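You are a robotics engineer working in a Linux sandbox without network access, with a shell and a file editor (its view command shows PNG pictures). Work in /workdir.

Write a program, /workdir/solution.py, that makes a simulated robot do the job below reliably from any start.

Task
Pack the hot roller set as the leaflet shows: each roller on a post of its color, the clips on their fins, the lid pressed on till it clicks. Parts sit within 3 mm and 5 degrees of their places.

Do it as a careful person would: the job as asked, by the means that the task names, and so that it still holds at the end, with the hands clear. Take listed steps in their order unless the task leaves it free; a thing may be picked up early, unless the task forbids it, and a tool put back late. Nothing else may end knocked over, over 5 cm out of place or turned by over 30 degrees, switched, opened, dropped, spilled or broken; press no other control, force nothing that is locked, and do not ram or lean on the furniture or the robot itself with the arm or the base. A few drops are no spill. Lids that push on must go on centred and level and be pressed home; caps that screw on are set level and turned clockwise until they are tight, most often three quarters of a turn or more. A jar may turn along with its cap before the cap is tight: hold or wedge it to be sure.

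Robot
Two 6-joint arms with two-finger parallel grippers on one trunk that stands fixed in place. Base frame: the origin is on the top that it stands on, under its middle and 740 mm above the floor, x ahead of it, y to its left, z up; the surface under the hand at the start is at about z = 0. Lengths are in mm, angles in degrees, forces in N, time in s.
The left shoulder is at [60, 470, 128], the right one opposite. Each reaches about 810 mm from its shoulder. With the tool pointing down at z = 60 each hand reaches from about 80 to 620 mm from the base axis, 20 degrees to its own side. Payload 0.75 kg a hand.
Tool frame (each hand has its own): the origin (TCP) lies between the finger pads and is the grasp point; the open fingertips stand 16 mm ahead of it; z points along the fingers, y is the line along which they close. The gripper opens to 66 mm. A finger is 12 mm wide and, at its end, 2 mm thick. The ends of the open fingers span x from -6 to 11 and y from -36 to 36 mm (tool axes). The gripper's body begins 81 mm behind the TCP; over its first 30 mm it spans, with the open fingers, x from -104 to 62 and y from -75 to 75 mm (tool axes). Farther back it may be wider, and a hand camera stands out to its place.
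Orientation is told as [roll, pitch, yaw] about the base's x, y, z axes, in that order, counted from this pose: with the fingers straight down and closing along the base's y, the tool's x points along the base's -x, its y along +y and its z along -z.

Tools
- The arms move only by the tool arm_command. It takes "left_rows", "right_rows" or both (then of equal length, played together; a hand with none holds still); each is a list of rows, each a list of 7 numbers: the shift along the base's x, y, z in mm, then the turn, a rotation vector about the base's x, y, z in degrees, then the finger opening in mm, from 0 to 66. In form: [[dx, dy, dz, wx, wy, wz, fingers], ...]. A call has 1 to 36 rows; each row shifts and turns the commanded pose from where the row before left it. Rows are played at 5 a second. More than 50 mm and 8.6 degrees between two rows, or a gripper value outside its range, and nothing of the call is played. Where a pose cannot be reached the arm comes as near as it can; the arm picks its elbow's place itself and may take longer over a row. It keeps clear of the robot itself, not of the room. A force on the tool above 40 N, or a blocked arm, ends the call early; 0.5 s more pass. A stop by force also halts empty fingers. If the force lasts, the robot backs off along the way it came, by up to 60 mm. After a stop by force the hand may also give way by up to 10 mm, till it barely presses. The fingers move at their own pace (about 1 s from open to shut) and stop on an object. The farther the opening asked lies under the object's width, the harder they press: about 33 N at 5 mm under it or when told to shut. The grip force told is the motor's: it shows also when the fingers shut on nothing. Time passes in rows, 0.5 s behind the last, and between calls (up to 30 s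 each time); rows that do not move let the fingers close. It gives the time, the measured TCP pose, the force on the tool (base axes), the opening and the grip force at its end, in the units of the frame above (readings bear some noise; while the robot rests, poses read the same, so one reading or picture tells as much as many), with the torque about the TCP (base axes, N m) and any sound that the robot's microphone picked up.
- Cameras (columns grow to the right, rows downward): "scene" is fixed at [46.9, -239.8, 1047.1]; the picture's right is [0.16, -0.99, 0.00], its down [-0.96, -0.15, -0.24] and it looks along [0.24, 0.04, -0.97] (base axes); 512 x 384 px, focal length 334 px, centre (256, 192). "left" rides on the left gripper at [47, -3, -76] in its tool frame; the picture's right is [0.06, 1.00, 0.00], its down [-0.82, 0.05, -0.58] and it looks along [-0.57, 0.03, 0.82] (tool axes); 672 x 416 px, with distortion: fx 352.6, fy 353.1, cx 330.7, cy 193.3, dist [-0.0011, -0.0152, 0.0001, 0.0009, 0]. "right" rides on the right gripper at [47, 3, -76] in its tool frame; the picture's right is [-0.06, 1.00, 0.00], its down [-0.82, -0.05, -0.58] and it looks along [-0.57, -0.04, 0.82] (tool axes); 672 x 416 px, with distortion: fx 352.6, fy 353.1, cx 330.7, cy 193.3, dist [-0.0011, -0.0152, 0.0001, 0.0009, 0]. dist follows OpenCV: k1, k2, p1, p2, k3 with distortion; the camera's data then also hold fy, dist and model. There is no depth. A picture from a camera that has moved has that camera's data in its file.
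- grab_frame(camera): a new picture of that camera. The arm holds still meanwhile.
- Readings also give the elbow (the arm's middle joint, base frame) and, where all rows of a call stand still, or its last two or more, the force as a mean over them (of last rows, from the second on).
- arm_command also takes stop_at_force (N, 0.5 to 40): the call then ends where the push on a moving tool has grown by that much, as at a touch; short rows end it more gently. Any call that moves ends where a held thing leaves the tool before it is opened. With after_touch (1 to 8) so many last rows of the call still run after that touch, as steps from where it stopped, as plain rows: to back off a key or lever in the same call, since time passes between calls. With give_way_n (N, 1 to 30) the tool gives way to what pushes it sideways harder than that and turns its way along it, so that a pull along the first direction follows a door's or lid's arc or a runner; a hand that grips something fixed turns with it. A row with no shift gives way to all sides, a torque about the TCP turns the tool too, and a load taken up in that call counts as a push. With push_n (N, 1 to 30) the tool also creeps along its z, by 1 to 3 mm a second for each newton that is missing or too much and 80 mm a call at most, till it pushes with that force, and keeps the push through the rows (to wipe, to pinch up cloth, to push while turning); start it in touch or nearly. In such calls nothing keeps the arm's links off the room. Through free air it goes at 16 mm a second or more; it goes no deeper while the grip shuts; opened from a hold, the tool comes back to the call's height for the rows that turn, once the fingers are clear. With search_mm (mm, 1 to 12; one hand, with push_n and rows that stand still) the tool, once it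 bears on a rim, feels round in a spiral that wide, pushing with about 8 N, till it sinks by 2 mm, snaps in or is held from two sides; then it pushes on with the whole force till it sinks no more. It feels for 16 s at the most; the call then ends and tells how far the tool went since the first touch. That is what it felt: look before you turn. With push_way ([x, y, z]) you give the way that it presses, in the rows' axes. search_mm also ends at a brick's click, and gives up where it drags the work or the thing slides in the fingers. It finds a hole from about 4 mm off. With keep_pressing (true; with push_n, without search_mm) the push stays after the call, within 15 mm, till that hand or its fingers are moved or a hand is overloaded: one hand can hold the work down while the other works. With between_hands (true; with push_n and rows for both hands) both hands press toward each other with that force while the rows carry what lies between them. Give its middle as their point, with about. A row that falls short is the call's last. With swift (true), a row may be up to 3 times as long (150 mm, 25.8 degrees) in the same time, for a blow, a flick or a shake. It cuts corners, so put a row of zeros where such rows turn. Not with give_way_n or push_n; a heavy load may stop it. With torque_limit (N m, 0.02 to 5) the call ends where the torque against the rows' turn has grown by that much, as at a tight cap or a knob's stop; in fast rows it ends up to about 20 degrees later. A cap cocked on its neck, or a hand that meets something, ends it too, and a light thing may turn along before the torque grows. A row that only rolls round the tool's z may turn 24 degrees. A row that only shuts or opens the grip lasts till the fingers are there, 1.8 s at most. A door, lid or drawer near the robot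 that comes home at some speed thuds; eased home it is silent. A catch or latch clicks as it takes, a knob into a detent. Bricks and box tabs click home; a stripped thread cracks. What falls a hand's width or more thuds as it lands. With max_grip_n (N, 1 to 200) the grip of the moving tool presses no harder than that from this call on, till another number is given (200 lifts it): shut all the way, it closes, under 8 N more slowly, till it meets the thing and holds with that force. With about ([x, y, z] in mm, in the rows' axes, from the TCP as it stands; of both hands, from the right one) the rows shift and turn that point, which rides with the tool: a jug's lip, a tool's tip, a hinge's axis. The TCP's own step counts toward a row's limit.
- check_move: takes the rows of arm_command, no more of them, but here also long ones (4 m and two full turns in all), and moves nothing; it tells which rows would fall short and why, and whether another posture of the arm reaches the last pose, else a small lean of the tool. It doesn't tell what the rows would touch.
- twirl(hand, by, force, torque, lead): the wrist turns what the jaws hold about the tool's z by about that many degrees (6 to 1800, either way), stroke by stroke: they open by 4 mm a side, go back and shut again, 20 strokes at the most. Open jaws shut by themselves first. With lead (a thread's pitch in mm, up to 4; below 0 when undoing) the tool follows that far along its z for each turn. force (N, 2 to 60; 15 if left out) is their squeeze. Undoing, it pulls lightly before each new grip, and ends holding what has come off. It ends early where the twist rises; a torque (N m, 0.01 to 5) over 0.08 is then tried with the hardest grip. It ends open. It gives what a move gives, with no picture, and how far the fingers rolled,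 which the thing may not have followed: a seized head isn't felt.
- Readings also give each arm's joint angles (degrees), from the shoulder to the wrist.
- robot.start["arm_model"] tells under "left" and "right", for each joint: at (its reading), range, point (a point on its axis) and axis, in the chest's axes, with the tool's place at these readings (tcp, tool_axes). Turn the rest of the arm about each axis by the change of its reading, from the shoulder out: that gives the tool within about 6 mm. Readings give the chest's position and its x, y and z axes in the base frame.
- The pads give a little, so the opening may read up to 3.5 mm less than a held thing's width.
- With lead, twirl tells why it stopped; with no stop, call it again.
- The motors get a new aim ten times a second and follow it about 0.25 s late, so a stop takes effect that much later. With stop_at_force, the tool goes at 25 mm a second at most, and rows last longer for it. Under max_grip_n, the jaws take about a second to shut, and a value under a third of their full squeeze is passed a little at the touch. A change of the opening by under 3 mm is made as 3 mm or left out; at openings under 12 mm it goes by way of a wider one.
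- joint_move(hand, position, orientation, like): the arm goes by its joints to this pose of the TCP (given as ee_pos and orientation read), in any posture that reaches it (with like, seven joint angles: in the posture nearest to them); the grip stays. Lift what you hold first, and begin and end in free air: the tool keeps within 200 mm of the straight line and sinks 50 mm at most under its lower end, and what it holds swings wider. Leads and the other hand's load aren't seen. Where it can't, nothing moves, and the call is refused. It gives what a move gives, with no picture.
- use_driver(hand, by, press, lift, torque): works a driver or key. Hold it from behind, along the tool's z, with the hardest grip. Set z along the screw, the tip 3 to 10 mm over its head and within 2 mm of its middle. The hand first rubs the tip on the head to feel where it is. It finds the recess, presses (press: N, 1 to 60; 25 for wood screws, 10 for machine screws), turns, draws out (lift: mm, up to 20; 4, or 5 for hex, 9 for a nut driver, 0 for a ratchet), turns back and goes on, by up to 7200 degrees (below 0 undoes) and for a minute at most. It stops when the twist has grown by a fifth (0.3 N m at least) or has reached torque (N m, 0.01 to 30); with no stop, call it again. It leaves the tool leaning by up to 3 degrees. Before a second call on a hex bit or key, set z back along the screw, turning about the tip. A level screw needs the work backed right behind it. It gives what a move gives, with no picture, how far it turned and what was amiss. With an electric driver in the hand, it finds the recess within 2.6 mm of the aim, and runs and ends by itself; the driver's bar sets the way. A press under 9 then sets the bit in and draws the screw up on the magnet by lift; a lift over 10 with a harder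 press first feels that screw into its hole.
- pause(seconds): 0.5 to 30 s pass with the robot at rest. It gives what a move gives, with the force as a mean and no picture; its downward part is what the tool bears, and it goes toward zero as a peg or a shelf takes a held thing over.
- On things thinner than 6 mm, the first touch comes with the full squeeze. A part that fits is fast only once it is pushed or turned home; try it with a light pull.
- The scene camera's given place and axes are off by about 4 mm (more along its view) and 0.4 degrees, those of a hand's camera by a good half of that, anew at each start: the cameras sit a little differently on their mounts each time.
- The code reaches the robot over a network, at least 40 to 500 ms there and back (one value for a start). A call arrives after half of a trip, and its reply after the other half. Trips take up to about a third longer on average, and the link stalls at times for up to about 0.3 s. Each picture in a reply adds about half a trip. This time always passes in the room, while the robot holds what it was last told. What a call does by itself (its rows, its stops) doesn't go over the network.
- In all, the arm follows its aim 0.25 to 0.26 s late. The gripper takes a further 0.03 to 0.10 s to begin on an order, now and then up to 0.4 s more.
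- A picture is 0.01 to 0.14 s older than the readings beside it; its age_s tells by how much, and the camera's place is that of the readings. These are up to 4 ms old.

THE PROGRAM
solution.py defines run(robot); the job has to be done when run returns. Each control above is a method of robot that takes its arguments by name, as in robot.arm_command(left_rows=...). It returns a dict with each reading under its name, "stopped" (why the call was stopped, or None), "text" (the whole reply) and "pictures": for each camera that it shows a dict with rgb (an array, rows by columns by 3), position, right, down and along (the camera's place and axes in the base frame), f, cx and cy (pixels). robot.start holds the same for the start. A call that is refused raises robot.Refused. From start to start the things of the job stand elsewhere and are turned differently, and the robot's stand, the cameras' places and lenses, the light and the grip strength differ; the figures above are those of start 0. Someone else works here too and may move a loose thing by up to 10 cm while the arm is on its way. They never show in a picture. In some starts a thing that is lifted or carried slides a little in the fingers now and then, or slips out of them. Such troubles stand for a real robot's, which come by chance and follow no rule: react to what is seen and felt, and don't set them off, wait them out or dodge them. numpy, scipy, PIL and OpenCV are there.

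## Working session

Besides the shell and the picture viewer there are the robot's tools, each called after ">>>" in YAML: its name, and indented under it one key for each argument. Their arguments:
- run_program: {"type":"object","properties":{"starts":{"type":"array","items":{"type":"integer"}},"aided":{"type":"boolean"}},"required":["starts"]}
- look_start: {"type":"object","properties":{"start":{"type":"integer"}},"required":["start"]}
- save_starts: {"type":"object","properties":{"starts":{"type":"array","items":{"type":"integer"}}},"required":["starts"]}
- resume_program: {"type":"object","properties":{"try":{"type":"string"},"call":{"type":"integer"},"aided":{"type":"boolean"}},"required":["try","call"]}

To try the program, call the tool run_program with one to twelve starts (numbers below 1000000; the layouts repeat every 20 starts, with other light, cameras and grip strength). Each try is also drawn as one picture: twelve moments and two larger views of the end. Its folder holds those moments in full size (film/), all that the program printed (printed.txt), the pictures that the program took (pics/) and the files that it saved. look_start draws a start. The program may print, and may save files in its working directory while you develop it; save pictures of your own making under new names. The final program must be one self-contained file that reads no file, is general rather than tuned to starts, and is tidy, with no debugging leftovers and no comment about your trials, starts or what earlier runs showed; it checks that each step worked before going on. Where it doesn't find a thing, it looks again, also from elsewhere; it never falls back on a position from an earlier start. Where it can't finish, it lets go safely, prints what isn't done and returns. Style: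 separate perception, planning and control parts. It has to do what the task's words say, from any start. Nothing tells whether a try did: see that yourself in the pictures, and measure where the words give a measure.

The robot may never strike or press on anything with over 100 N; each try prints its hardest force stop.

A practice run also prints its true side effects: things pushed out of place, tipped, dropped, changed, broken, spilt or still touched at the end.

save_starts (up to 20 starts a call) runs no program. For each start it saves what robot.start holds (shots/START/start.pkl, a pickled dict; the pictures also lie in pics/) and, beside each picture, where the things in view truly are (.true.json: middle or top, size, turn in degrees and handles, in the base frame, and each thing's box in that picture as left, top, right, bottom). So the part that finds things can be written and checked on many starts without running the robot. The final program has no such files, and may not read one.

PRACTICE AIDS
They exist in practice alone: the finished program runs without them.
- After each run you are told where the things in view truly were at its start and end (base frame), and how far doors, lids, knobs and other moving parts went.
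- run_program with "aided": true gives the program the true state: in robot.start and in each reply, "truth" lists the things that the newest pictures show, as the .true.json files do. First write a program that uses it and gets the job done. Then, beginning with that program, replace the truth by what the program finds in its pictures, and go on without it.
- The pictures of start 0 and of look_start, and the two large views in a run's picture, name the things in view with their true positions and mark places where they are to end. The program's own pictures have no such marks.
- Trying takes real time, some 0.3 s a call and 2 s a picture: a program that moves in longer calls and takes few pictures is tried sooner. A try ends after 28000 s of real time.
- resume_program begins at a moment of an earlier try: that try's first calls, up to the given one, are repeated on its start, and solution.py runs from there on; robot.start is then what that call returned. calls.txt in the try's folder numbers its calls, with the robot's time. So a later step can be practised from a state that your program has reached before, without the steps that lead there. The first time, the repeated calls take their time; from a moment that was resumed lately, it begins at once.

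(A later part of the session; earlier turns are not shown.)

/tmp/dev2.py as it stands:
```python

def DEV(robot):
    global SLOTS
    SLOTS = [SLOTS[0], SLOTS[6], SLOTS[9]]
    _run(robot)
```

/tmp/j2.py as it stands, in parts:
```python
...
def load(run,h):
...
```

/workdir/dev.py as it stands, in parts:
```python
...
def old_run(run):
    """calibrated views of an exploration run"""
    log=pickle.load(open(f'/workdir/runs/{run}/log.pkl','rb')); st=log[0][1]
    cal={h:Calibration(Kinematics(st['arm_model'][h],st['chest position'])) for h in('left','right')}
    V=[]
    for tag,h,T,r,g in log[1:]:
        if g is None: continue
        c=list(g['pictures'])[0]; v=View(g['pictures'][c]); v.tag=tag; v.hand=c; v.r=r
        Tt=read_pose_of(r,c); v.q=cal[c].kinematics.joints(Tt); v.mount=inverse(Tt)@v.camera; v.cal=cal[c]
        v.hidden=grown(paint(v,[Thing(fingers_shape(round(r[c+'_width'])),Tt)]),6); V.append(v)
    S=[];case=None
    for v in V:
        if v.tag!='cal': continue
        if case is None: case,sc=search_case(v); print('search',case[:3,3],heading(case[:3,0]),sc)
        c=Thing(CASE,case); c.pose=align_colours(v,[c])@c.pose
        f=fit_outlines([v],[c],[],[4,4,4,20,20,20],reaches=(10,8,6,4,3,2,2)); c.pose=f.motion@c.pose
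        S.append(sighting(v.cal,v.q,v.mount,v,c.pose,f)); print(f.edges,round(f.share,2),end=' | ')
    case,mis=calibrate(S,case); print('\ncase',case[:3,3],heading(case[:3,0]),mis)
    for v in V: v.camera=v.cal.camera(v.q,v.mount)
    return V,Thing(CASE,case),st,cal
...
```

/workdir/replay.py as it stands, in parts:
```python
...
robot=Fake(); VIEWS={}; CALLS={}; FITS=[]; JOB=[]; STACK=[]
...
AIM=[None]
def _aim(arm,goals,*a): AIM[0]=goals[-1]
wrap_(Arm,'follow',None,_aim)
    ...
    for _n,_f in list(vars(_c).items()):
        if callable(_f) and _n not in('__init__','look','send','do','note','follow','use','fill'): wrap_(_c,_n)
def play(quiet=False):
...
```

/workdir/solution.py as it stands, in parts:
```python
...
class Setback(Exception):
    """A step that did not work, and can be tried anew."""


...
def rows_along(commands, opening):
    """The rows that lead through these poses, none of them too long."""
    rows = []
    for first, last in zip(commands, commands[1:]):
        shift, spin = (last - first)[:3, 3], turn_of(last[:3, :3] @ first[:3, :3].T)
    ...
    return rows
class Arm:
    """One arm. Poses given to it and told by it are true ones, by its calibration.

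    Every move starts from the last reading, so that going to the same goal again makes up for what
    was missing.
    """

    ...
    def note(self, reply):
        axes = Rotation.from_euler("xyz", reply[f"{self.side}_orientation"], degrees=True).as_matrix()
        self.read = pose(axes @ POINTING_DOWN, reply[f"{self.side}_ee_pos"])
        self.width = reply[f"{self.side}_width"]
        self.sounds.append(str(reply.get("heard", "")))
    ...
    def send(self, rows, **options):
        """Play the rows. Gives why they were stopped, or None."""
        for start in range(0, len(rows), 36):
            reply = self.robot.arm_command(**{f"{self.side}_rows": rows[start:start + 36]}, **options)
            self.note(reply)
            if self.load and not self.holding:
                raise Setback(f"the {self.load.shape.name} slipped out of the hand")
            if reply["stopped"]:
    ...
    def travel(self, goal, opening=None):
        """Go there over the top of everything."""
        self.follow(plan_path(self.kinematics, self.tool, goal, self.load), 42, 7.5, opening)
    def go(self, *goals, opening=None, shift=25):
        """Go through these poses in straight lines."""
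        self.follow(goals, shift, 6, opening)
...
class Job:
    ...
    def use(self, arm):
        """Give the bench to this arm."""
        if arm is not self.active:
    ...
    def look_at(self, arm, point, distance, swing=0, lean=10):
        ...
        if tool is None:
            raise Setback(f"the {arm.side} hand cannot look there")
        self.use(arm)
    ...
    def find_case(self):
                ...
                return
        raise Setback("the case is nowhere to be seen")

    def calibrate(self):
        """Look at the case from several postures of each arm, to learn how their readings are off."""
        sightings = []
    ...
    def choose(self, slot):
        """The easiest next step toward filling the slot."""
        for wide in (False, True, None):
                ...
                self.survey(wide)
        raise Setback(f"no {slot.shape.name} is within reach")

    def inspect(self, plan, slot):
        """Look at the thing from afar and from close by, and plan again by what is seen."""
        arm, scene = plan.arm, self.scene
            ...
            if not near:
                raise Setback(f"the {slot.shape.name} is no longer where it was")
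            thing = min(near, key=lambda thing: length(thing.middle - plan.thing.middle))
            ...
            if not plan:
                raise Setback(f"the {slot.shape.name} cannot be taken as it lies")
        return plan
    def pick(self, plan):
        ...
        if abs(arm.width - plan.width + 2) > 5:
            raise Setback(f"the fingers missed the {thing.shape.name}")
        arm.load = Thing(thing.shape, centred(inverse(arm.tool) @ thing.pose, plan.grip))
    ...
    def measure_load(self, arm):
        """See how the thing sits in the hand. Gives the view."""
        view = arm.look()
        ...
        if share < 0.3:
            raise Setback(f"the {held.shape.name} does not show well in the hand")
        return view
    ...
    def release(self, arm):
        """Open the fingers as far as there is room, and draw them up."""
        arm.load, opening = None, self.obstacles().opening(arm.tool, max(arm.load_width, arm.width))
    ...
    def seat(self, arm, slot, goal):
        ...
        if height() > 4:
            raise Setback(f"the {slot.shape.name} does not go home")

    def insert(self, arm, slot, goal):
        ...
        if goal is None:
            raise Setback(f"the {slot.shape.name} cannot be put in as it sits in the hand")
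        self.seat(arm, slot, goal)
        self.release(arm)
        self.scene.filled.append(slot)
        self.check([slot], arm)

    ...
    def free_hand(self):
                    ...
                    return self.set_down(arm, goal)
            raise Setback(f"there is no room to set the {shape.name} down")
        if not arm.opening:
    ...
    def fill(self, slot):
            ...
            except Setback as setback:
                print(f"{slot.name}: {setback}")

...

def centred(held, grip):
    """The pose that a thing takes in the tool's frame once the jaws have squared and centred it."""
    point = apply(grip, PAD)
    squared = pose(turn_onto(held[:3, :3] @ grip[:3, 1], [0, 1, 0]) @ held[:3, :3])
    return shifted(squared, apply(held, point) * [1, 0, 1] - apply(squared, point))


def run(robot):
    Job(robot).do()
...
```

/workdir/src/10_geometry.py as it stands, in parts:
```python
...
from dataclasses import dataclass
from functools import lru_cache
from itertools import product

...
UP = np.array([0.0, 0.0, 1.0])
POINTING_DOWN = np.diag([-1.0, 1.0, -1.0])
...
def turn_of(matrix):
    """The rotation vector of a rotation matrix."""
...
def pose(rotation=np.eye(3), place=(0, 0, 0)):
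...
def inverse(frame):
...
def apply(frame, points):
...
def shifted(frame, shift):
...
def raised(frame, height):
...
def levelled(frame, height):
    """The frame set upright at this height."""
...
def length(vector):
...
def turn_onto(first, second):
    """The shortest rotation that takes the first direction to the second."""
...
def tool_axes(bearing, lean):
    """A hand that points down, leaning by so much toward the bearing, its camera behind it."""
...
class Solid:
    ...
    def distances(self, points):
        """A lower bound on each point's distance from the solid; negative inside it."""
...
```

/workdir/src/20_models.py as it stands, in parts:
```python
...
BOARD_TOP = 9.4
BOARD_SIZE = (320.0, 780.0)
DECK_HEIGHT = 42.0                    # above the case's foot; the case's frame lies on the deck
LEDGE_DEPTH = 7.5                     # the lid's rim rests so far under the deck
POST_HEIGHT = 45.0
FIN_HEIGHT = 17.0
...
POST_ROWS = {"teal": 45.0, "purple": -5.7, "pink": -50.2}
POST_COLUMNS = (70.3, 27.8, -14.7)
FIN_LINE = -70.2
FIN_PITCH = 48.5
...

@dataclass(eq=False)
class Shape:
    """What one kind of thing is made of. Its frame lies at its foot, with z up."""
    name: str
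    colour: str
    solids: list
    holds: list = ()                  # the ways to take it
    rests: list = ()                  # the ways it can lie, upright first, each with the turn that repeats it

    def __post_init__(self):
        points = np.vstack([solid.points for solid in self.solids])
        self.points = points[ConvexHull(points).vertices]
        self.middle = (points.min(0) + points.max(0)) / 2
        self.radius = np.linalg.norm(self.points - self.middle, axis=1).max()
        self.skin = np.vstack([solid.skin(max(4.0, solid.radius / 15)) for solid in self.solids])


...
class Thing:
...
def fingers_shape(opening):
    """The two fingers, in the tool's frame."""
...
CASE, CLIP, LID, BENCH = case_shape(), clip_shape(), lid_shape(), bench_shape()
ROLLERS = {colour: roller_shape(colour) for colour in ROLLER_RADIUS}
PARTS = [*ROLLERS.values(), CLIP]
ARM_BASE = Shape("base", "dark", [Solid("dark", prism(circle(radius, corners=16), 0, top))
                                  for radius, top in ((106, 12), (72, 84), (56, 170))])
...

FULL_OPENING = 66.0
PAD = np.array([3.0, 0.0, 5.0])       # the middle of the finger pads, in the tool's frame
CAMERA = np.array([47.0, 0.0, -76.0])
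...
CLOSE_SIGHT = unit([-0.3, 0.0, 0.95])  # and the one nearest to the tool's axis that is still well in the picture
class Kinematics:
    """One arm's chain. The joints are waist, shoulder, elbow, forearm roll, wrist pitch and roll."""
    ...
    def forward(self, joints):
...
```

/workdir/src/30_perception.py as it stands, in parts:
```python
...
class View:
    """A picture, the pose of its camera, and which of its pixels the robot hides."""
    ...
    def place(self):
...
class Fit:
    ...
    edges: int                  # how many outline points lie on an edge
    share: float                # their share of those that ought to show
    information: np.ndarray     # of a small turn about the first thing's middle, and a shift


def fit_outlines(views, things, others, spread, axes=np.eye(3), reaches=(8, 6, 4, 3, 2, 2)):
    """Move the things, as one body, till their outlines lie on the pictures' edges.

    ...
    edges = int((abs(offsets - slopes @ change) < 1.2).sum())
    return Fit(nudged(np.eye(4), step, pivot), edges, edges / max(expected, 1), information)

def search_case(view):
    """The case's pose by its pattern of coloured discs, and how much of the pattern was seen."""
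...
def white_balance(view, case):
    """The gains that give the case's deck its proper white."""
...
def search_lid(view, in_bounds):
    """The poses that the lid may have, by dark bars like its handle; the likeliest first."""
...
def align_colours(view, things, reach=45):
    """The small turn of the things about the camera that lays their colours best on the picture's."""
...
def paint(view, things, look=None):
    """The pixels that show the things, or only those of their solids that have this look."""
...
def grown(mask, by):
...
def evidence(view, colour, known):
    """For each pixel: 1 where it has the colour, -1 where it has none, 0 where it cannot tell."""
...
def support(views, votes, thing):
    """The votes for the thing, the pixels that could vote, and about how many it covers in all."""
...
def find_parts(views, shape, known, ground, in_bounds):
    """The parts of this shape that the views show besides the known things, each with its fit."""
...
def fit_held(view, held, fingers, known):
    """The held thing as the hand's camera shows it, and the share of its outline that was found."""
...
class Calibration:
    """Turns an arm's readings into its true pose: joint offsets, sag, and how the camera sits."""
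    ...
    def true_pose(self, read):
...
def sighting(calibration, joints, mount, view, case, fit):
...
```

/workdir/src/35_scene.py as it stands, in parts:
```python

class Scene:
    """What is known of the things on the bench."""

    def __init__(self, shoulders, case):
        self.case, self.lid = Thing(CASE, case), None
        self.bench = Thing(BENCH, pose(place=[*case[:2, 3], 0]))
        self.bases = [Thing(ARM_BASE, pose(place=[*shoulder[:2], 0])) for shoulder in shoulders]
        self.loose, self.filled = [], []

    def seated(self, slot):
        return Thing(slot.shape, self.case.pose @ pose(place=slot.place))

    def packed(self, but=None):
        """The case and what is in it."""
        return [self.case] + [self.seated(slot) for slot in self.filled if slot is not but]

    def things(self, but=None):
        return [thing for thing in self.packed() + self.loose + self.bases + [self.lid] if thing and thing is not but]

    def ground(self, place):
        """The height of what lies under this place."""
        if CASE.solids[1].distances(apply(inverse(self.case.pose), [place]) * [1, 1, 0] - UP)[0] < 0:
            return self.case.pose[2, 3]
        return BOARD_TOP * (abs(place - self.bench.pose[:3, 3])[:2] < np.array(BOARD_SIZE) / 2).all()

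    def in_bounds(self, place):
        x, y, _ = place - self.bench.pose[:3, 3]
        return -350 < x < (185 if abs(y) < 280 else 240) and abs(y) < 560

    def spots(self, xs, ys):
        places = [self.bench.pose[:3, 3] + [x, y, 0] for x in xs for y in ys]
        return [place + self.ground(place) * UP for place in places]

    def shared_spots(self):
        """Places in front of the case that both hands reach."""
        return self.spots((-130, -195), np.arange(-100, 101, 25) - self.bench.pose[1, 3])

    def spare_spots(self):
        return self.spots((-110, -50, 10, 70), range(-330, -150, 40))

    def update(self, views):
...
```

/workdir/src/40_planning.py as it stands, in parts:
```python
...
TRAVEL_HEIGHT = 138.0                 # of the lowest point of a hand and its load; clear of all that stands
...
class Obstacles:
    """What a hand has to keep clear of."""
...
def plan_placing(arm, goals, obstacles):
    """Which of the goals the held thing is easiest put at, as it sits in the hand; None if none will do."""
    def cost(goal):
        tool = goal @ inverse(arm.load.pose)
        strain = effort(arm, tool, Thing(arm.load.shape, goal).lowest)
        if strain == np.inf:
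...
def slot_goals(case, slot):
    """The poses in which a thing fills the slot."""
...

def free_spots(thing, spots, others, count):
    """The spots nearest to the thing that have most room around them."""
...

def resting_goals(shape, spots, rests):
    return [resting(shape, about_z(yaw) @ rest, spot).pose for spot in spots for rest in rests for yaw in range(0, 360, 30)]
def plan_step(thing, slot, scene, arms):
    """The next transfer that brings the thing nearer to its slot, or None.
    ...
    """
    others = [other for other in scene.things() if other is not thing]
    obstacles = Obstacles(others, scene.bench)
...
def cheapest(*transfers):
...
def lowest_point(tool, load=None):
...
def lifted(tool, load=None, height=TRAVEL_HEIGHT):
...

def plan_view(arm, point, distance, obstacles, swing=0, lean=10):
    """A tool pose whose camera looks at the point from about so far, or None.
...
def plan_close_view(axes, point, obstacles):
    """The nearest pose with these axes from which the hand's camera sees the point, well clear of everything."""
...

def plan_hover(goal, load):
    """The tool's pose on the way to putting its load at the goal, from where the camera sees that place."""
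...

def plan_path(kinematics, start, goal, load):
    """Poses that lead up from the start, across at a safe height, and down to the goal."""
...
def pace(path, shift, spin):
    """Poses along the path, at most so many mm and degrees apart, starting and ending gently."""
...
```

```bash
cd /workdir && cp -r src old/src_010 && python3 - <<'E'
import re
def sub(f,a,b,n=1):
    s=open(f).read(); assert s.count(a)>=1,(f,a); open(f,'w').write(s.replace(a,b) if n==0 else s.replace(a,b,n))
# ---- models
f='src/20_models.py'
s=open(f).read()
a=s.index('@dataclass(eq=False)\nclass Slot:'); b=s.index('FULL_OPENING =')
s=s[:a]+'''@dataclass(eq=False)
class Slot:
    """A place in the case, and what goes there."""
    name: str
    shape: Shape
    place: tuple
    entry: float                      # how far above its place that thing meets its post, fin or edge
    force: float                      # the push that seats it


SLOTS = [Slot(f"{colour} roller {k + 1}", ROLLERS[colour], (x, y, 0), POST_HEIGHT, 7)
         for colour, x in POST_ROWS.items() for k, y in enumerate(POST_COLUMNS)]
SLOTS += [Slot(f"clip {k + 1}", CLIP, (x * FIN_PITCH, FIN_LINE, 0), FIN_HEIGHT, 14) for k, x in enumerate((0, 1, -1))]
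LID_SLOT = Slot("lid", LID, (0, 0, -LEDGE_DEPTH), LEDGE_DEPTH, 24)

'''+s[b:]
open(f,'w').write(s)
# ---- perception
f='src/30_perception.py'
sub(f,'''    share: float                # their share of those that ought to show
    information: np.ndarray     # of a small turn about the first thing's middle, and a shift
''','''    expected: int               # how many ought to
    information: np.ndarray     # of a small turn about the first thing's middle, and a shift

    @property
    def share(self):
        return self.edges / max(self.expected, 1)
''')
sub(f,'edges, edges / max(expected, 1), information)','edges, expected, information)')
E
cat > src/50_control.py <<'E'


# ==================================================================================================
# Control
# ==================================================================================================

class Setback(Exception):
    """A step that did not work, and can be tried anew."""


def softness(joints):
    """How far the arm's weight bends each joint, and how far friction lets it trail its command."""
    upper, fore = np.sin(np.radians(np.cumsum(joints[1:3])))
    weight = upper + 0.7 * fore
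    return (np.array([0, 1.1 * weight, 0.44 * fore, 0, 0, 0]),
            np.array([0.16, 0.39 + 0.67 * abs(weight), 0.42, 0.1, 0.24, 0.18]))


def rows_along(commands, opening):
    """The rows that lead through these poses, none of them too long."""
    rows = []
    for first, last in zip(commands, commands[1:]):
        shift, spin = (last - first)[:3, 3], turn_of(last[:3, :3] @ first[:3, :3].T)
        count = int(max(length(shift) / 49, length(spin) / 8.4)) + 1
        rows += [[*(np.r_[shift, spin] / count).round(4).tolist(), float(opening)]] * count
    return rows


class Arm:
    """One arm. Poses given to it and told by it are true ones, by its calibration.

    Every move starts from the last reading, so that going to the same goal again makes up for what
    was missing.
    """

    def __init__(self, robot, side):
        self.robot, self.side = robot, side
        self.kinematics = Kinematics(robot.start["arm_model"][side], np.array(robot.start["chest position"]))
        self.calibration, self.balance = Calibration(self.kinematics), np.ones(3)
        self.lead, self.opening = np.zeros(6), FULL_OPENING         # lead: of each joint's command over the joint
        self.load, self.load_width = None, 0.0                      # the thing held, posed in the tool's frame
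        self.clicked = False
        self.note(robot.start)
        self.mount = inverse(self.read) @ View(robot.start["pictures"][side]).camera

    def note(self, reply):
        axes = Rotation.from_euler("xyz", reply[f"{self.side}_orientation"], degrees=True).as_matrix()
        self.read = pose(axes @ POINTING_DOWN, reply[f"{self.side}_ee_pos"])
        self.width = reply[f"{self.side}_width"]
        self.clicked |= any(word in str(reply.get("heard")) for word in ("snap", "click"))

    @property
    def tool(self):
        return self.calibration.true_pose(self.read)

    @property
    def fingers(self):
        return Thing(fingers_shape(round(self.width)), self.tool)

    @property
    def carried(self):
        return Thing(self.load.shape, self.tool @ self.load.pose)

    @property
    def holding(self):
        return self.load is not None and self.width > 6

    def putting(self, goal):
        """The tool's pose that has the held thing at the goal."""
        return goal @ inverse(self.load.pose)

    def look(self):
        view = View(self.robot.grab_frame(camera=self.side)["pictures"][self.side], self.balance)
        self.read = view.camera @ inverse(self.mount)
        view.camera = self.calibration.camera(self.kinematics.joints(self.read), self.mount)
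        hidden = paint(view, [self.fingers])
        if self.load:
            hidden |= paint(view, [self.carried], "dark" if self.load.shape is LID else None)
        view.hidden = grown(hidden, 6)
        return view

    def send(self, rows, **options):
        """Play the rows. Gives why they were stopped, or None."""
        for start in range(0, len(rows), 36):
            reply = self.robot.arm_command(**{f"{self.side}_rows": rows[start:start + 36]}, **options)
            self.note(reply)
            if self.load and (not self.holding or "left the tool" in str(reply["stopped"])):
                raise Setback(f"the {self.load.shape.name} slipped out of the hand")
            if reply["stopped"]:
                return reply["stopped"]
        return None

    def follow(self, goals, shift, spin, opening=None, **options):
        """Go through these poses, leading each joint by its sag and slack. Gives why it was stopped, or None."""
        self.opening = self.opening if opening is None else min(opening, FULL_OPENING)
        path = pace([self.read, *map(self.calibration.read_pose, goals)], shift, spin)
        joints, commands = self.kinematics.joints(np.array([self.read, *path])), []
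        steps = np.diff(joints, axis=0, prepend=joints[:1])
        for now, step in zip(joints, steps):
            sag, slack = softness(now)
            self.lead = np.clip(self.lead + 12 * step, -slack, slack)
            commands.append(self.kinematics.forward(now - sag + self.lead))
        stopped = self.send(rows_along(commands, self.opening), **options)
        reached = self.kinematics.joints(self.read)
        sag, slack = softness(reached)
        pulled = (steps * (reached - joints[0]) >= 0).all(0) & (abs(reached - joints[0]) > 0.5)
        self.lead = np.clip(sag if stopped else self.lead + ~pulled * (joints[-1] - reached), -slack, slack)
        return stopped

    def go(self, *goals, opening=None, shift=25, spin=6):
        """Go through these poses in straight lines."""
        stopped = self.follow(goals, shift, spin, opening)
        if stopped:
            raise Setback(f"the {self.side} arm was {stopped}")

    def travel(self, goal, opening=None):
        """Go there over the top of everything."""
        self.go(*plan_path(self.kinematics, self.tool, goal, self.load), opening=opening, shift=42, spin=7.5)

    def feel(self, goal, force=9, shift=5):
        """Go slowly toward the goal till something pushes back with this force. Tells whether it did."""
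        return bool(self.follow([goal], shift, 2, stop_at_force=force))

    def miss(self, goal, point):
        """How far this point of the tool's frame is from where the goal has it."""
        return apply(goal, point) - apply(self.tool, point)

    def grip(self, opening):
        self.opening = min(opening, FULL_OPENING)
        self.send([[0, 0, 0, 0, 0, 0, float(self.opening)]] * 2)
E
python3 - <<'E'
f='/workdir/src/35_scene.py'
open(f,'w').write('''

class Scene:
    """What is known of the things on the bench."""

    def __init__(self, shoulders, case):
        self.case, self.bench = Thing(CASE, case), Thing(BENCH, pose(place=[*case[:2, 3], 0]))
        self.bases = [Thing(ARM_BASE, pose(place=[*shoulder[:2], 0])) for shoulder in shoulders]
        self.loose, self.filled = [], []

    def seated(self, slot):
        return Thing(slot.shape, self.case.pose @ pose(place=slot.place))

    def packed(self, but=None):
        """The case and what is in it."""
        return [self.case] + [self.seated(slot) for slot in self.filled if slot is not but]

    def things(self, but=None):
        return [thing for thing in self.packed() + self.loose + self.bases if thing is not but]

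    def loose_of(self, shape):
        return [thing for thing in self.loose if thing.shape is shape]

    def ground(self, place):
        """The height of what lies under this place."""
        if CASE.solids[1].distances(apply(inverse(self.case.pose), [place]) * [1, 1, 0] - UP)[0] < 0:
            return self.case.pose[2, 3]
        return BOARD_TOP * (abs(place - self.bench.pose[:3, 3])[:2] < np.array(BOARD_SIZE) / 2).all()

    def in_bounds(self, place):
        x, y, _ = place - self.bench.pose[:3, 3]
        return -380 < x < (185 if abs(y) < 280 else 240) and abs(y) < 560

    def spots(self, xs, ys):
        places = [self.bench.pose[:3, 3] + [x, y, 0] for x in xs for y in ys]
        return [place + self.ground(place) * UP for place in places]

    def shared_spots(self):
        """Places in front of the case that both hands reach."""
        return self.spots((-130, -195), np.arange(-100, 101, 25) - self.bench.pose[1, 3])

    def spare_spots(self):
        return self.spots((-110, -50, 10, 70), range(-330, -150, 40))

    def lid_spots(self):
        return self.spots((-50, 0, 40), (265, 285, -285))

    def update(self, views):
        """Note the loose parts that the views show, and forget those that are gone."""
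        for shape in PARTS:
            old = self.loose_of(shape)
            rest = [thing for thing in self.loose if thing.shape is not shape]
            found = find_parts(views, shape, self.packed() + rest, self.ground, self.in_bounds)
            new = [thing for thing, _ in sorted(found, key=lambda each: -each[1])]
            votes = [evidence(view, shape.colour, self.packed() + rest + new) for view in views]
            for thing in old:
                score, voters, whole = support(views, votes, thing)
                replaced = any(length(thing.middle - other.middle) < 25 for other in new)
                if not replaced and not (voters > 0.4 * whole and score < -0.4 * voters):
                    new.append(thing)
            self.loose = rest + new

    def update_lid(self, views):
        """Note where the lid stands, or forget it if the views do not show it."""
        old = self.loose_of(LID)
        self.loose = [thing for thing in self.loose if thing.shape is not LID]
        for guess in [lid.pose for lid in old] + search_lid(views[0], self.in_bounds):
            fit = fit_outlines(views, [Thing(LID, guess)], self.packed(), (0.3, 0.3, 6, 10, 10, 0.5),
                               reaches=(14, 10, 8, 6, 4, 3, 2))
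            if fit.share > 0.6 and fit.edges > 130:
                self.loose.append(Thing(LID, fit.motion @ guess))
                break

    def refine(self, thing, views):
        """Fit a loose thing's pose to its outlines."""
        tilt = 8 if thing.shape is CLIP else 0.3
        fit = fit_outlines(views, [thing], self.things(but=thing), (tilt, tilt, 10, 5, 5, 1.5))
        thing.pose = fit.motion @ thing.pose

    def confirm(self, thing, view):
        """Whether a close view has the loose thing still in its place; its pose is put right by it."""
        fit = fit_outlines([view], [thing], self.things(but=thing), (0.3, 0.3, 2, 1.5, 1.5, 0.7),
                           reaches=(12, 8, 6, 4, 3, 2))
        thing.pose = fit.motion @ thing.pose
        return fit.share > 0.45 or fit.expected < 25

    def fit_case(self, view, guess, spread):
        moved = [Thing(thing.shape, guess @ inverse(self.case.pose) @ thing.pose) for thing in self.packed(but=LID_SLOT)]
        return fit_outlines([view], moved, [], spread, reaches=(12, 8, 6, 4, 3, 2, 2))

    def locate_case(self, view):
        """Whether the view shows the case; the scene follows a case that has been moved."""
        def guesses():
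            yield self.case.pose
            yield align_colours(view, self.packed(but=LID_SLOT)) @ self.case.pose
            yield search_case(view)[0]

        for guess in guesses():
            if guess is not None:
                guess = levelled(guess, BOARD_TOP + DECK_HEIGHT)
                fit = self.fit_case(view, guess, (0.1, 0.1, 1.5, 4, 4, 0.7))
                if fit.share > 0.55 and fit.edges > 130:
                    self.case.pose = fit.motion @ guess
                    return True
        return False

    def confirm_case(self, view):
        """Whether a close view has the case still in its place; its pose is put right by it."""
        fit = self.fit_case(view, self.case.pose, (0.05, 0.05, 0.3, 2, 2, 0.7))
        if fit.share > 0.45 and fit.edges > 40:
            self.case.pose = fit.motion @ self.case.pose
        return fit.share > 0.45 or fit.expected < 90

    def sits_right(self, slot, view):
        """Whether the view shows the slot's thing home in its place."""
        seat, others = self.seated(slot), self.packed(but=slot)
        starts = [Thing(slot.shape, raised(seat.pose, height)) for height in (0, 4, 9)]
        fits = [(fit_outlines([view], [start], others, (0.5, 0.5, 1, 0.7, 0.7, 2), reaches=(5, 4, 3, 2, 2)), start)
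                for start in starts]
        fit, start = max(fits, key=lambda each: each[0].edges)
        found = Thing(slot.shape, fit.motion @ start.pose)
        return fit.share > 0.45 and fit.edges > 15 and length(found.middle - seat.middle) < 2.8 and found.tilt < 4.5
''')
def sub(f,a,b):
    s=open(f).read(); assert s.count(a)==1,(f,a); open(f,'w').write(s.replace(a,b))
f='/workdir/src/40_planning.py'
s=open(f).read()
a=s.index('def plan_hover'); b=s.index('def plan_path')
s=s[:a]+'''def plan_hover(tool, load, point):
    """A pose on the way to the tool's one, high up, from where the camera sees the point past the load."""
    hover = raised(lifted(tool, load), 10)
    sight, camera = hover[:3, :3] @ CLOSE_SIGHT, apply(hover, CAMERA)
    aim = camera + sight * (point[2] - camera[2]) / min(sight[2], -0.6)
    return shifted(hover, (point - aim) * [1, 1, 0])


'''+s[b:]
a=s.index('def free_spots'); b=s.index('def resting_goals')
s=s[:a]+'''def room_at(spot, shape, others):
    """The gap that a thing of this shape leaves around itself there, however it is turned."""
    return min(np.linalg.norm((apply(other.pose, other.shape.skin) - spot)[:, :2], axis=1).min()
               for other in others) - shape.radius


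def free_spots(thing, spots, others, count):
    """The spots nearest to the thing that have most room around them."""
    def crowding(spot):
        room = room_at(spot, thing.shape, others)
        return np.inf if room < 8 else max(55 - room, 0) + 0.05 * length(spot - thing.middle)
    ranked = sorted((crowding(spot), k) for k, spot in enumerate(spots))
    return [spots[k] for cost, k in ranked[:count] if cost < np.inf]


'''+s[b:]
open(f,'w').write(s)
sub(f,"tool = goal @ inverse(arm.load.pose)\n","tool = arm.putting(goal)\n")
sub(f,"others = [other for other in scene.things() if other is not thing]","others = scene.things(but=thing)")
sub(f,'''def plan_view(''','''def centred(held, grip):
    """The pose that a thing takes in the tool's frame once the jaws have squared and centred it."""
    point = apply(grip, PAD)
    squared = pose(turn_onto(held[:3, :3] @ grip[:3, 1], [0, 1, 0]) @ held[:3, :3])
    return shifted(squared, apply(held, point) * [1, 0, 1] - apply(squared, point))


def plan_view(''')
E
cat > src/60_job.py <<'E'


# ==================================================================================================
# The job
# ==================================================================================================

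CALIBRATION_LOOKS = ((-40, 15, 290), (0, 0, 230), (35, 25, 260), (0, 30, 370), (0, 35, 230), (25, 5, 220))
NEAR_PLACES = ((-150, -60), (20, -200), (20, -340), (-150, -250))
FAR_PLACES = ((-60, -470), (100, -450), (120, -150), (0, 0), (-280, -200), (-280, -40), (-280, 120), (-150, 250),
              (100, 130), (0, 400))
LID_PLACES = ((0, 260), (-100, 260), (0, 380), (0, 130), (0, 0), (-140, 100), (0, -200))
NUDGES = ((0, 0), (0, 0), (2, 0), (-2, 0), (0, 2), (0, -2))


class Job:
    def __init__(self, robot):
        self.left, self.right = self.arms = Arm(robot, "left"), Arm(robot, "right")
        self.shoulders = [arm.kinematics.shoulder for arm in self.arms]
        self.scene, self.active = None, None

    # ---- Looking ---------------------------------------------------------------------------------

    def other(self, arm):
        return self.left if arm is self.right else self.right

    def obstacles(self, but=None):
        return Obstacles(self.scene.things(but), self.scene.bench)

    def park(self, arm):
        rest = pose(tool_axes(0, 0), [*arm.kinematics.shoulder[:2] + [240, 0], 260])
        arm.travel(pose(arm.tool[:3, :3], rest[:3, 3]) if arm.load else rest)

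    def use(self, arm):
        """Give the bench to this arm."""
        if arm is not self.active:
            self.park(self.other(arm))
            self.active = arm

    def look_at(self, arm, point, distance, swing=0, lean=10):
        tool = plan_view(arm, point, distance, self.obstacles(), swing, lean)
        if tool is None:
            raise Setback(f"the {arm.side} hand cannot look there")
        self.use(arm)
        arm.travel(tool, FULL_OPENING)
        return arm.look()

    def look_over(self, x, y, distance):
        """Look down at this place, given from the middle of the board, with the hand of its side."""
        point = self.scene.bench.pose[:3, 3] + [x, y, 35]
        return self.look_at(self.left if point[1] > 70 else self.right, point, distance, 0, 0)

    def find_case(self):
        for arm, y in ((self.left, 60), (self.right, -60), (self.left, 220), (self.right, -220)):
            self.scene = Scene(self.shoulders, pose(place=[360, y, BOARD_TOP + DECK_HEIGHT]))
            case, share = search_case(self.look_at(arm, self.scene.case.middle, 380))
            if share > 0.25:
                self.scene = Scene(self.shoulders, case)
                return
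        raise Setback("the case is nowhere to be seen")

    def calibrate(self):
        """Look at the case from several postures of each arm, to learn how their readings are off."""
        sightings = []
        for arm, way in ((self.left, -1), (self.right, 1)):
            for swing, lean, distance in CALIBRATION_LOOKS:
                view = self.look_at(arm, self.scene.case.middle + 20 * UP, distance, way * swing, lean)
                case = Thing(CASE, align_colours(view, [self.scene.case], 70) @ self.scene.case.pose)
                fit = fit_outlines([view], [case], [], (4, 4, 4, 20, 20, 20), reaches=(10, 8, 6, 4, 3, 2, 2))
                if fit.share > 0.6 and fit.edges > 250:
                    case.pose = fit.motion @ case.pose
                    arm.balance = arm.balance * white_balance(view, case)
                    sightings.append(sighting(arm.calibration, arm.kinematics.joints(arm.read), arm.mount,
                                              view, case.pose, fit))
            if sum(seen.calibration is arm.calibration for seen in sightings) < 4:
                raise Setback(f"the {arm.side} camera does not show the case well")
        case, misfits = calibrate(sightings, self.scene.case.pose)
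        self.scene = Scene(self.shoulders, case)
        if (misfits > 4).sum() > 1:
            raise Setback("the views of the case do not agree")

    def refind_case(self, arm):
        """Look for a case that has been moved."""
        for distance, swing in ((330, 0), (400, 25), (400, -25)):
            if self.scene.locate_case(self.look_at(arm, self.scene.case.middle, distance, swing)):
                return
        raise Setback("the case is nowhere to be seen")

    def seek(self, shape):
        """Look at one place after another where such a thing may be; yields after each look."""
        for x, y in LID_PLACES if shape is LID else NEAR_PLACES + FAR_PLACES:
            self.update(shape, [self.look_over(x, y, 370)])
            yield

    def update(self, shape, views):
        (self.scene.update_lid if shape is LID else self.scene.update)(views)

    def survey(self):
        """Get to know the case, the arms' errors, the parts and the lid."""
        for last in (False, False, True):
            try:
                self.find_case()
                self.calibrate()
                break
            except Setback:
                if last:
                    raise
        for x, y in NEAR_PLACES:
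            self.scene.update([self.look_over(x, y, 380)])
        any(self.scene.loose_of(LID) for _ in self.seek(LID))

    # ---- Taking ----------------------------------------------------------------------------------

    def choose(self, slot):
        """The easiest next step toward filling the slot."""
        for _ in chain([None], self.seek(slot.shape)):
            plan = cheapest(*(plan_step(thing, slot, self.scene, self.arms) for thing in self.scene.loose_of(slot.shape)))
            if plan:
                return plan
        raise Setback(f"no {slot.shape.name} is within reach")

    def inspect(self, plan, slot):
        """Look at the thing from afar and from close by, and plan again by what is seen."""
        arm, scene = plan.arm, self.scene
        views = [self.look_at(arm, plan.thing.middle, 200 + slot.shape.radius, lean=5)]
        for close in (False, True):
            if close:
                arm.travel(plan_close_view((plan.thing.pose @ plan.grip)[:3, :3], plan.thing.middle, self.obstacles()))
                views.append(arm.look())
            self.update(slot.shape, views)
            near = [thing for thing in scene.loose_of(slot.shape)
                    if length(thing.middle - plan.thing.middle) < (20 if close else 60)]
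            if not near:
                raise Setback(f"the {slot.shape.name} is no longer where it was")
            thing = min(near, key=lambda thing: length(thing.middle - plan.thing.middle))
            scene.refine(thing, views)
            plan = plan_step(thing, slot, scene, [arm])
            if not plan:
                raise Setback(f"the {slot.shape.name} cannot be taken as it lies")
        return plan

    def pick(self, plan):
        arm, thing = plan.arm, plan.thing
        tool = thing.pose @ plan.grip
        around = [other.highest for other in self.scene.things() if length(other.middle - thing.middle) < 90]
        clear = max(around) + 12 - lowest_point(tool)
        if length((arm.tool - tool)[:2, 3]) > 130:
            arm.travel(lifted(tool))
        opening = self.obstacles(thing).opening(tool, plan.width)
        arm.go(raised(tool, clear + 25), raised(tool, clear + 8), opening=opening, shift=35)
        if not self.scene.confirm(thing, arm.look()):
            raise Setback(f"the {thing.shape.name} is no longer where it was")
        tool = thing.pose @ plan.grip
        arm.go(raised(tool, clear))
        for height in (8, 0, 0, 0):
            if length(arm.miss(tool, PAD) * [1, 1, 0.5]) > 1.7 and arm.feel(raised(tool, height)):
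                if arm.miss(tool, PAD)[2] < -6:
                    raise Setback(f"something is in the way of taking the {thing.shape.name}")
                break
        arm.load_width = plan.width
        arm.grip(0)
        if abs(arm.width - plan.width + 2) > 5:
            raise Setback(f"the fingers missed the {thing.shape.name}")
        arm.load = Thing(thing.shape, centred(inverse(arm.tool) @ thing.pose, plan.grip))
        self.scene.loose.remove(thing)

    def measure_load(self, arm):
        """See how the thing sits in the hand. Gives the view."""
        view = arm.look()
        held, share = fit_held(view, arm.carried, arm.fingers, self.scene.packed())
        arm.load.pose = inverse(arm.tool) @ held.pose
        if share < 0.3:
            raise Setback(f"the {held.shape.name} does not show well in the hand")
        return view

    # ---- Putting ---------------------------------------------------------------------------------

    def release(self, arm):
        """Open the fingers as far as there is room, and draw them up."""
        arm.load, opening = None, self.obstacles().opening(arm.tool, max(arm.load_width, arm.width))
        arm.grip(opening)
        arm.go(raised(arm.tool, np.clip(TRAVEL_HEIGHT + 15 - lowest_point(arm.tool), 20, 50)), shift=20)

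    def seat(self, arm, slot, goal):
        """Lower the held thing into its slot and press it home; where it catches, try again a little aside."""
        scene, local = self.scene, inverse(self.scene.case.pose) @ goal

        def tool_at(height, nudge=(0, 0)):
            return arm.putting(scene.case.pose @ shifted(local, [*nudge, height]))

        def height():
            return (inverse(scene.case.pose) @ arm.carried.pose - local)[2, 3]

        top, arm.clicked = max(TRAVEL_HEIGHT - goal[2, 3], slot.entry + 40), False
        for nudge in NUDGES:
            arm.go(tool_at(top + 8), tool_at(top - 8), shift=35)
            arm.feel(tool_at(slot.entry + 24, nudge))
            if not scene.confirm_case(self.measure_load(arm)):
                raise Setback("the case is no longer where it was")
            for step in (15, 8, 5):
                aim = tool_at(slot.entry + step, nudge)
                if step > 5 or length(arm.miss(aim, arm.load.pose[:3, 3])[:2]) > 1:
                    arm.feel(aim)
            for _ in range(3):
                before = height()
                arm.feel(tool_at(-12 - slot.force, nudge), slot.force, 4)
                if arm.clicked if slot is LID_SLOT else height() < 3.5:
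                    return
                if height() > before - 2 or abs(height() - slot.entry) < 3:
                    break
            print(slot.name, "caught", round(height(), 1))
            arm.go(raised(arm.tool, slot.entry + 15 - height()))
        raise Setback(f"the {slot.shape.name} does not go home")

    def insert(self, arm, slot, goal):
        """Put the held thing in its slot."""
        scene = self.scene
        arm.travel(plan_hover(arm.putting(goal), arm.load, scene.case.middle))
        if not scene.locate_case(self.measure_load(arm)):
            self.refind_case(self.other(arm))
            self.use(arm)
        goal = plan_placing(arm, slot_goals(scene.case, slot), self.obstacles())
        if goal is None:
            raise Setback(f"the {slot.shape.name} cannot be put in as it sits in the hand")
        arm.travel(lifted(arm.putting(goal), arm.load, TRAVEL_HEIGHT + 8))
        self.seat(arm, slot, goal)
        scene.filled.append(slot) if slot is not LID_SLOT else None
        self.release(arm)
        scene.filled.append(slot) if slot is LID_SLOT else None
        self.check([slot], arm)

    def check(self, slots, arm):
        """Look whether these things sit in their slots; those that do not count as loose again."""
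        scene = self.scene
        middle = np.mean([scene.seated(slot).middle for slot in slots], axis=0)
        for swing in (0, 35, -35):
            view = self.look_at(arm, middle, 190 + slots[0].shape.radius + 3 * len(slots), swing)
            if scene.locate_case(view):
                slots = [slot for slot in slots if not scene.sits_right(slot, view)]
            if not slots:
                return
            print("doubt", [slot.name for slot in slots])
        scene.filled = [slot for slot in scene.filled if slot not in slots]
        scene.loose += [scene.seated(slot) for slot in slots]
        self.update(slots[0].shape, [view])
        raise Setback(f"the {slots[0].shape.name} does not sit right")

    def set_down(self, arm, goal):
        """Set the held thing down on the bench."""
        scene, thing = self.scene, Thing(arm.load.shape, goal)
        arm.travel(plan_hover(arm.putting(goal), arm.load, thing.middle))
        scene.update([self.measure_load(arm)])
        if room_at(thing.middle, thing.shape, scene.things()) < 0:
            raise Setback(f"the place for the {thing.shape.name} is taken")
        arm.travel(arm.putting(raised(goal, 75)))
        arm.go(arm.putting(raised(goal, 30)))
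        self.measure_load(arm)
        arm.feel(arm.putting(raised(goal, 12)))
        arm.feel(arm.putting(raised(goal, -12)), 5, 3)
        self.release(arm)
        scene.loose.append(thing)

    def free_hand(self):
        """After a setback: set down what a hand still holds, or look where it has fallen."""
        scene = self.scene
        for arm in self.arms:
            if arm.holding:
                shape = arm.load.shape
                self.use(arm)
                arm.go(lifted(arm.tool, arm.load))
                spots = scene.lid_spots() if shape is LID else scene.shared_spots() + scene.spare_spots()
                spots = free_spots(arm.carried, spots, scene.things(), 12)
                goals = (plan_placing(arm, resting_goals(shape, spots, [rest]), self.obstacles()) for rest, _ in shape.rests)
                goal = next((goal for goal in goals if goal is not None), None)
                if goal is None:
                    raise Setback(f"there is no room to set the {shape.name} down")
                self.set_down(arm, goal)
            elif not arm.opening:
                fallen = arm.load and arm.carried
                self.release(arm)
                if fallen:
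                    self.update(fallen.shape, [self.look_at(arm, np.r_[fallen.middle[:2], 30], 380, 0, 0)])

    def fill(self, slot):
        """Get a thing of the right kind into the slot, in as many steps and tries as it takes."""
        for _ in range(12):
            try:
                self.free_hand()
                if slot in self.scene.filled:
                    return
                plan = self.inspect(self.choose(slot), slot)
                self.pick(plan)
                if plan.slot:
                    self.insert(plan.arm, slot, plan.goal)
                else:
                    self.set_down(plan.arm, plan.goal)
            except Setback as setback:
                print(f"{slot.name}: {setback}")

    def missing(self, slots):
        return [slot for slot in slots if not self.scene or slot not in self.scene.filled]

    def do(self):
        self.survey()
        for _ in range(3):
            for slot in self.missing(SLOTS):
                self.fill(slot)
            if self.missing(SLOTS):
                return
            try:
                self.check(SLOTS, self.left)
            except Setback as setback:
                print(f"On a last look, {setback}")
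            else:
                return self.fill(LID_SLOT)

    def finish(self):
        """Let go of everything, take the hands away and tell what is not done."""
        for step in (self.free_hand, *(partial(self.park, arm) for arm in self.arms)):
            try:
                step()
            except Setback as setback:
                print(setback)
        missing = self.missing(SLOTS + [LID_SLOT])
        print("Not in place: " + ", ".join(slot.name for slot in missing) if missing else "The set is packed and shut.")


def run(robot):
    job = Job(robot)
    try:
        job.do()
    except (Setback, robot.Refused) as reason:
        print(f"Cannot go on: {reason}")
    job.finish()
E
sed -i 's/^from functools import lru_cache$/from functools import lru_cache, partial/; s/^from itertools import product$/from itertools import chain, product/' src/10_geometry.py
python3 - <<'E'
f='/workdir/src/60_job.py'
s=open(f).read()
s=s.replace('''        scene.filled.append(slot) if slot is not LID_SLOT else None
        self.release(arm)
        scene.filled.append(slot) if slot is LID_SLOT else None
''','''        self.release(arm)
        scene.filled.append(slot)
''')
open(f,'w').write(s)
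f='/workdir/replay.py'
s=open(f).read()
s=s.replace("def _aim(arm,goals,*a):","def _aim(arm,goals,*a,**k):").replace("'use','fill')","'use','fill','seek','missing','putting','miss','seated','packed','things','loose_of','ground','in_bounds')")
open(f,'w').write(s)
E
./build.sh /tmp/dev2.py
```

```text
1751 solution.py
```

>>> run_program:
  starts: [101,104,106,107]

```text
start 101: the program ran to its end; ended at 225 s after 149 calls; force stops 0; side effects: none; picture: runs/011_start101/film.png
truly, at the start (base frame, mm): large hot roller middle [460.0, -163.0, 41.0], turned -84.0 degrees; large hot roller middle [372.0, -293.0, 41.0], turned 81.0 degrees; large hot roller middle [315.0, -281.0, 41.0], turned -102.0 degrees; medium hot roller middle [425.0, -324.0, 42.0], turned -142.0 degrees; medium hot roller middle [287.0, -331.0, 42.0], turned 176.0 degrees; medium hot roller middle [492.0, -230.0, 41.0], turned -109.0 degrees; small hot roller middle [411.0, -374.0, 42.0], turned 156.0 degrees; small hot roller middle [218.0, -324.0, 42.0], turned 91.0 degrees; small hot roller middle [383.0, -183.0, 41.0], turned -58.0 degrees; roller clip middle [226.0, 83.0, 28.0], turned -7.0 degrees; roller clip middle [495.0, -300.0, 28.0], turned -155.0 degrees; roller case lid middle [375.0, 229.0, 59.0], turned 18.0 degrees; hot roller case middle [358.0, -30.0, 52.0], turned -90.0 degrees; roller board middle [358.0, -30.0, 5.0], turned -90.0 degrees; hot roller leaflet middle [643.0, -20.0, 133.0], turned -91.0 degrees; blue guest towel middle [349.0, -552.0, 22.0], its own corners [[425.0, -649.0, 3.0], [329.0, -586.0, 3.0], [217.0, -589.0, 35.0], [402.0, -404.0, 13.0]], 30% lying open
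truly, at the end (base frame, mm): large hot roller middle [402.0, 40.0, 83.0], turned -62.0 degrees; large hot roller middle [372.0, -293.0, 41.0], turned 81.0 degrees; large hot roller middle [315.0, -281.0, 41.0], turned -102.0 degrees; medium hot roller middle [425.0, -324.0, 41.0], turned -142.0 degrees; medium hot roller middle [287.0, -331.0, 41.0], turned 176.0 degrees; medium hot roller middle [492.0, -230.0, 41.0], turned -109.0 degrees; small hot roller middle [411.0, -374.0, 41.0], turned 156.0 degrees; small hot roller middle [218.0, -324.0, 41.0], turned 91.0 degrees; small hot roller middle [308.0, 40.0, 83.0], turned -47.0 degrees; roller clip middle [226.0, 83.0, 28.0], turned -7.0 degrees; roller clip middle [357.0, -99.0, 70.0], turned 90.0 degrees; roller clip middle [495.0, -300.0, 28.0], turned -155.0 degrees; roller case lid middle [358.0, -30.0, 94.0], turned -90.0 degrees; blue guest towel middle [349.0, -552.0, 22.0], its own corners [[425.0, -649.0, 3.0], [329.0, -586.0, 3.0], [217.0, -589.0, 35.0], [402.0, -404.0, 13.0]], 30% lying open; lavender guest soap middle [417.0, 430.0, 19.0], turned -86.0 degrees; bamboo drain grid middle [450.0, 528.0, 19.0], turned -2.0 degrees
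lid caught 2.2
The set is packed and shut.
calls 149 t 225.3 cpu 20

start 104: the program ran to its end; ended at 277 s after 158 calls; force stops 0; side effects: none; picture: runs/011_start104/film.png
truly, at the start (base frame, mm): large hot roller middle [510.0, -246.0, 41.0], turned 13.0 degrees; large hot roller middle [392.0, -212.0, 41.0], turned 164.0 degrees; large hot roller middle [304.0, -163.0, 41.0], turned -40.0 degrees; medium hot roller middle [338.0, -278.0, 42.0], turned -15.0 degrees; medium hot roller middle [488.0, -190.0, 41.0], turned -67.0 degrees; medium hot roller middle [284.0, -277.0, 42.0], turned 45.0 degrees; small hot roller middle [419.0, -161.0, 41.0], turned -21.0 degrees; small hot roller middle [460.0, -101.0, 41.0], turned -86.0 degrees; small hot roller middle [343.0, -82.0, 41.0], turned -159.0 degrees; roller clip middle [71.0, -95.0, 19.0], turned 169.0 degrees; roller clip middle [281.0, -89.0, 28.0], turned 19.0 degrees; roller clip middle [305.0, -232.0, 28.0], turned -86.0 degrees; roller case lid middle [325.0, 310.0, 59.0], turned -90.0 degrees; hot roller case middle [358.0, 70.0, 52.0], turned -90.0 degrees; roller board middle [358.0, 70.0, 5.0], turned -90.0 degrees; hot roller leaflet middle [640.0, 50.0, 133.0], turned -90.0 degrees
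truly, at the end (base frame, mm): large hot roller middle [510.0, -246.0, 41.0], turned 13.0 degrees; large hot roller middle [392.0, -212.0, 41.0], turned 164.0 degrees; large hot roller middle [401.0, 141.0, 83.0], turned 17.0 degrees; medium hot roller middle [338.0, -278.0, 41.0], turned -15.0 degrees; medium hot roller middle [488.0, -190.0, 41.0], turned -67.0 degrees; medium hot roller middle [284.0, -277.0, 41.0], turned 45.0 degrees; small hot roller middle [419.0, -161.0, 41.0], turned -21.0 degrees; small hot roller middle [460.0, -101.0, 41.0], turned -86.0 degrees; small hot roller middle [308.0, 140.0, 83.0], turned -148.0 degrees; roller clip middle [358.0, 1.0, 70.0], turned 90.0 degrees; roller clip middle [281.0, -89.0, 28.0], turned 19.0 degrees; roller clip middle [305.0, -232.0, 28.0], turned -86.0 degrees; roller case lid middle [358.0, 70.0, 94.0], turned -90.0 degrees; blue guest towel middle [349.0, -452.0, 22.0], its own corners [[425.0, -549.0, 3.0], [329.0, -486.0, 3.0], [217.0, -489.0, 34.0], [401.0, -304.0, 13.0]], 30% lying open; soap board middle [563.0, 580.0, 4.0], turned -90.0 degrees; bamboo towel tray middle [628.0, -430.0, 14.0], turned -90.0 degrees
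The set is packed and shut.
calls 158 t 277.3 cpu 44

start 106: the program ran to its end; ended at 359 s after 182 calls; force stops 0; side effects: none; picture: runs/011_start106/film.png
truly, at the start (base frame, mm): large hot roller middle [348.0, -173.0, 41.0], turned -169.0 degrees; large hot roller middle [396.0, -332.0, 42.0], turned -110.0 degrees; large hot roller middle [315.0, -284.0, 42.0], turned -48.0 degrees; medium hot roller middle [456.0, -146.0, 41.0], turned -104.0 degrees; medium hot roller middle [392.0, -230.0, 42.0], turned -57.0 degrees; medium hot roller middle [303.0, -366.0, 42.0], turned -70.0 degrees; small hot roller middle [257.0, -359.0, 42.0], turned 89.0 degrees; small hot roller middle [482.0, -307.0, 42.0], turned 23.0 degrees; small hot roller middle [310.0, -227.0, 42.0], turned -22.0 degrees; roller clip middle [231.0, -210.0, 29.0], turned -90.0 degrees; roller clip middle [168.0, -263.0, 19.0], turned -55.0 degrees; roller clip middle [219.0, -371.0, 29.0], turned -176.0 degrees; roller case lid middle [356.0, 253.0, 59.0], turned -5.0 degrees; lavender guest soap middle [417.0, 430.0, 19.0], turned -86.0 degrees; bamboo drain grid middle [450.0, 528.0, 19.0], turned -2.0 degrees; lavender guest soap middle [483.0, 430.0, 19.0], turned -93.0 degrees
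truly, at the end (base frame, mm): large hot roller middle [402.0, 40.0, 83.0], turned -155.0 degrees; large hot roller middle [396.0, -332.0, 41.0], turned -110.0 degrees; large hot roller middle [315.0, -284.0, 41.0], turned -48.0 degrees; medium hot roller middle [456.0, -146.0, 41.0], turned -104.0 degrees; medium hot roller middle [392.0, -230.0, 41.0], turned -57.0 degrees; medium hot roller middle [303.0, -366.0, 41.0], turned -70.0 degrees; small hot roller middle [257.0, -359.0, 41.0], turned 89.0 degrees; small hot roller middle [482.0, -307.0, 41.0], turned 23.0 degrees; small hot roller middle [308.0, 40.0, 83.0], turned 23.0 degrees; roller clip middle [357.0, -99.0, 70.0], turned -90.0 degrees; roller clip middle [168.0, -263.0, 19.0], turned -55.0 degrees; roller clip middle [219.0, -371.0, 28.0], turned -176.0 degrees; roller case lid middle [358.0, -30.0, 94.0], turned -90.0 degrees; blue guest towel middle [349.0, -552.0, 22.0], its own corners [[425.0, -649.0, 3.0], [329.0, -586.0, 3.0], [217.0, -589.0, 35.0], [401.0, -404.0, 13.0]], 30% lying open; lavender guest soap middle [417.0, 430.0, 19.0], turned -86.0 degrees; bamboo drain grid middle [450.0, 528.0, 19.0], turned -2.0 degrees
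teal roller 1 caught 24.0
teal roller 1 caught 8.4
teal roller 1 caught 44.9
teal roller 1 caught 5.6
teal roller 1 caught 19.5
doubt ['lid']
The set is packed and shut.
calls 182 t 358.4 cpu 40

start 107: the program ran to its end; ended at 296 s after 163 calls; force stops 0; side effects: none; picture: runs/011_start107/film.png
truly, at the start (base frame, mm): large hot roller middle [412.0, -198.0, 41.0], turned -42.0 degrees; large hot roller middle [366.0, -360.0, 42.0], turned 26.0 degrees; large hot roller middle [372.0, -292.0, 41.0], turned 43.0 degrees; medium hot roller middle [467.0, -282.0, 41.0], turned 106.0 degrees; medium hot roller middle [430.0, -355.0, 42.0], turned 139.0 degrees; medium hot roller middle [223.0, -369.0, 42.0], turned -175.0 degrees; small hot roller middle [488.0, -154.0, 41.0], turned 137.0 degrees; small hot roller middle [258.0, -326.0, 41.0], turned -47.0 degrees; small hot roller middle [314.0, -301.0, 41.0], turned 97.0 degrees; roller clip middle [256.0, -181.0, 28.0], turned -170.0 degrees; roller clip middle [215.0, -235.0, 28.0], turned -28.0 degrees; roller clip middle [347.0, -203.0, 28.0], turned -54.0 degrees; roller case lid middle [368.0, 234.0, 59.0], turned 50.0 degrees; hot roller case middle [358.0, -30.0, 52.0], turned -90.0 degrees; roller board middle [358.0, -30.0, 5.0], turned -90.0 degrees; hot roller leaflet middle [647.0, -24.0, 133.0], turned -91.0 degrees
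truly, at the end (base frame, mm): large hot roller middle [402.0, 40.0, 83.0], turned -13.0 degrees; large hot roller middle [366.0, -360.0, 41.0], turned 26.0 degrees; large hot roller middle [372.0, -292.0, 41.0], turned 43.0 degrees; medium hot roller middle [467.0, -282.0, 41.0], turned 106.0 degrees; medium hot roller middle [430.0, -355.0, 41.0], turned 139.0 degrees; medium hot roller middle [223.0, -369.0, 41.0], turned -175.0 degrees; small hot roller middle [488.0, -154.0, 41.0], turned 137.0 degrees; small hot roller middle [258.0, -326.0, 41.0], turned -47.0 degrees; small hot roller middle [308.0, 40.0, 83.0], turned 124.0 degrees; roller clip middle [256.0, -181.0, 28.0], turned -171.0 degrees; roller clip middle [215.0, -235.0, 28.0], turned -28.0 degrees; roller clip middle [357.0, -99.0, 70.0], turned -90.0 degrees; roller case lid middle [358.0, -30.0, 94.0], turned -90.0 degrees; blue guest towel middle [349.0, -552.0, 22.0], its own corners [[425.0, -649.0, 3.0], [329.0, -586.0, 3.0], [217.0, -589.0, 35.0], [402.0, -404.0, 13.0]], 30% lying open; lavender guest soap middle [417.0, 430.0, 19.0], turned -86.0 degrees; bamboo drain grid middle [450.0, 528.0, 19.0], turned -2.0 degrees
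teal roller 1 caught 27.4
teal roller 1 caught 21.0
teal roller 1 caught 45.5
doubt ['lid']
The set is packed and shut.
calls 163 t 295.6 cpu 29
```

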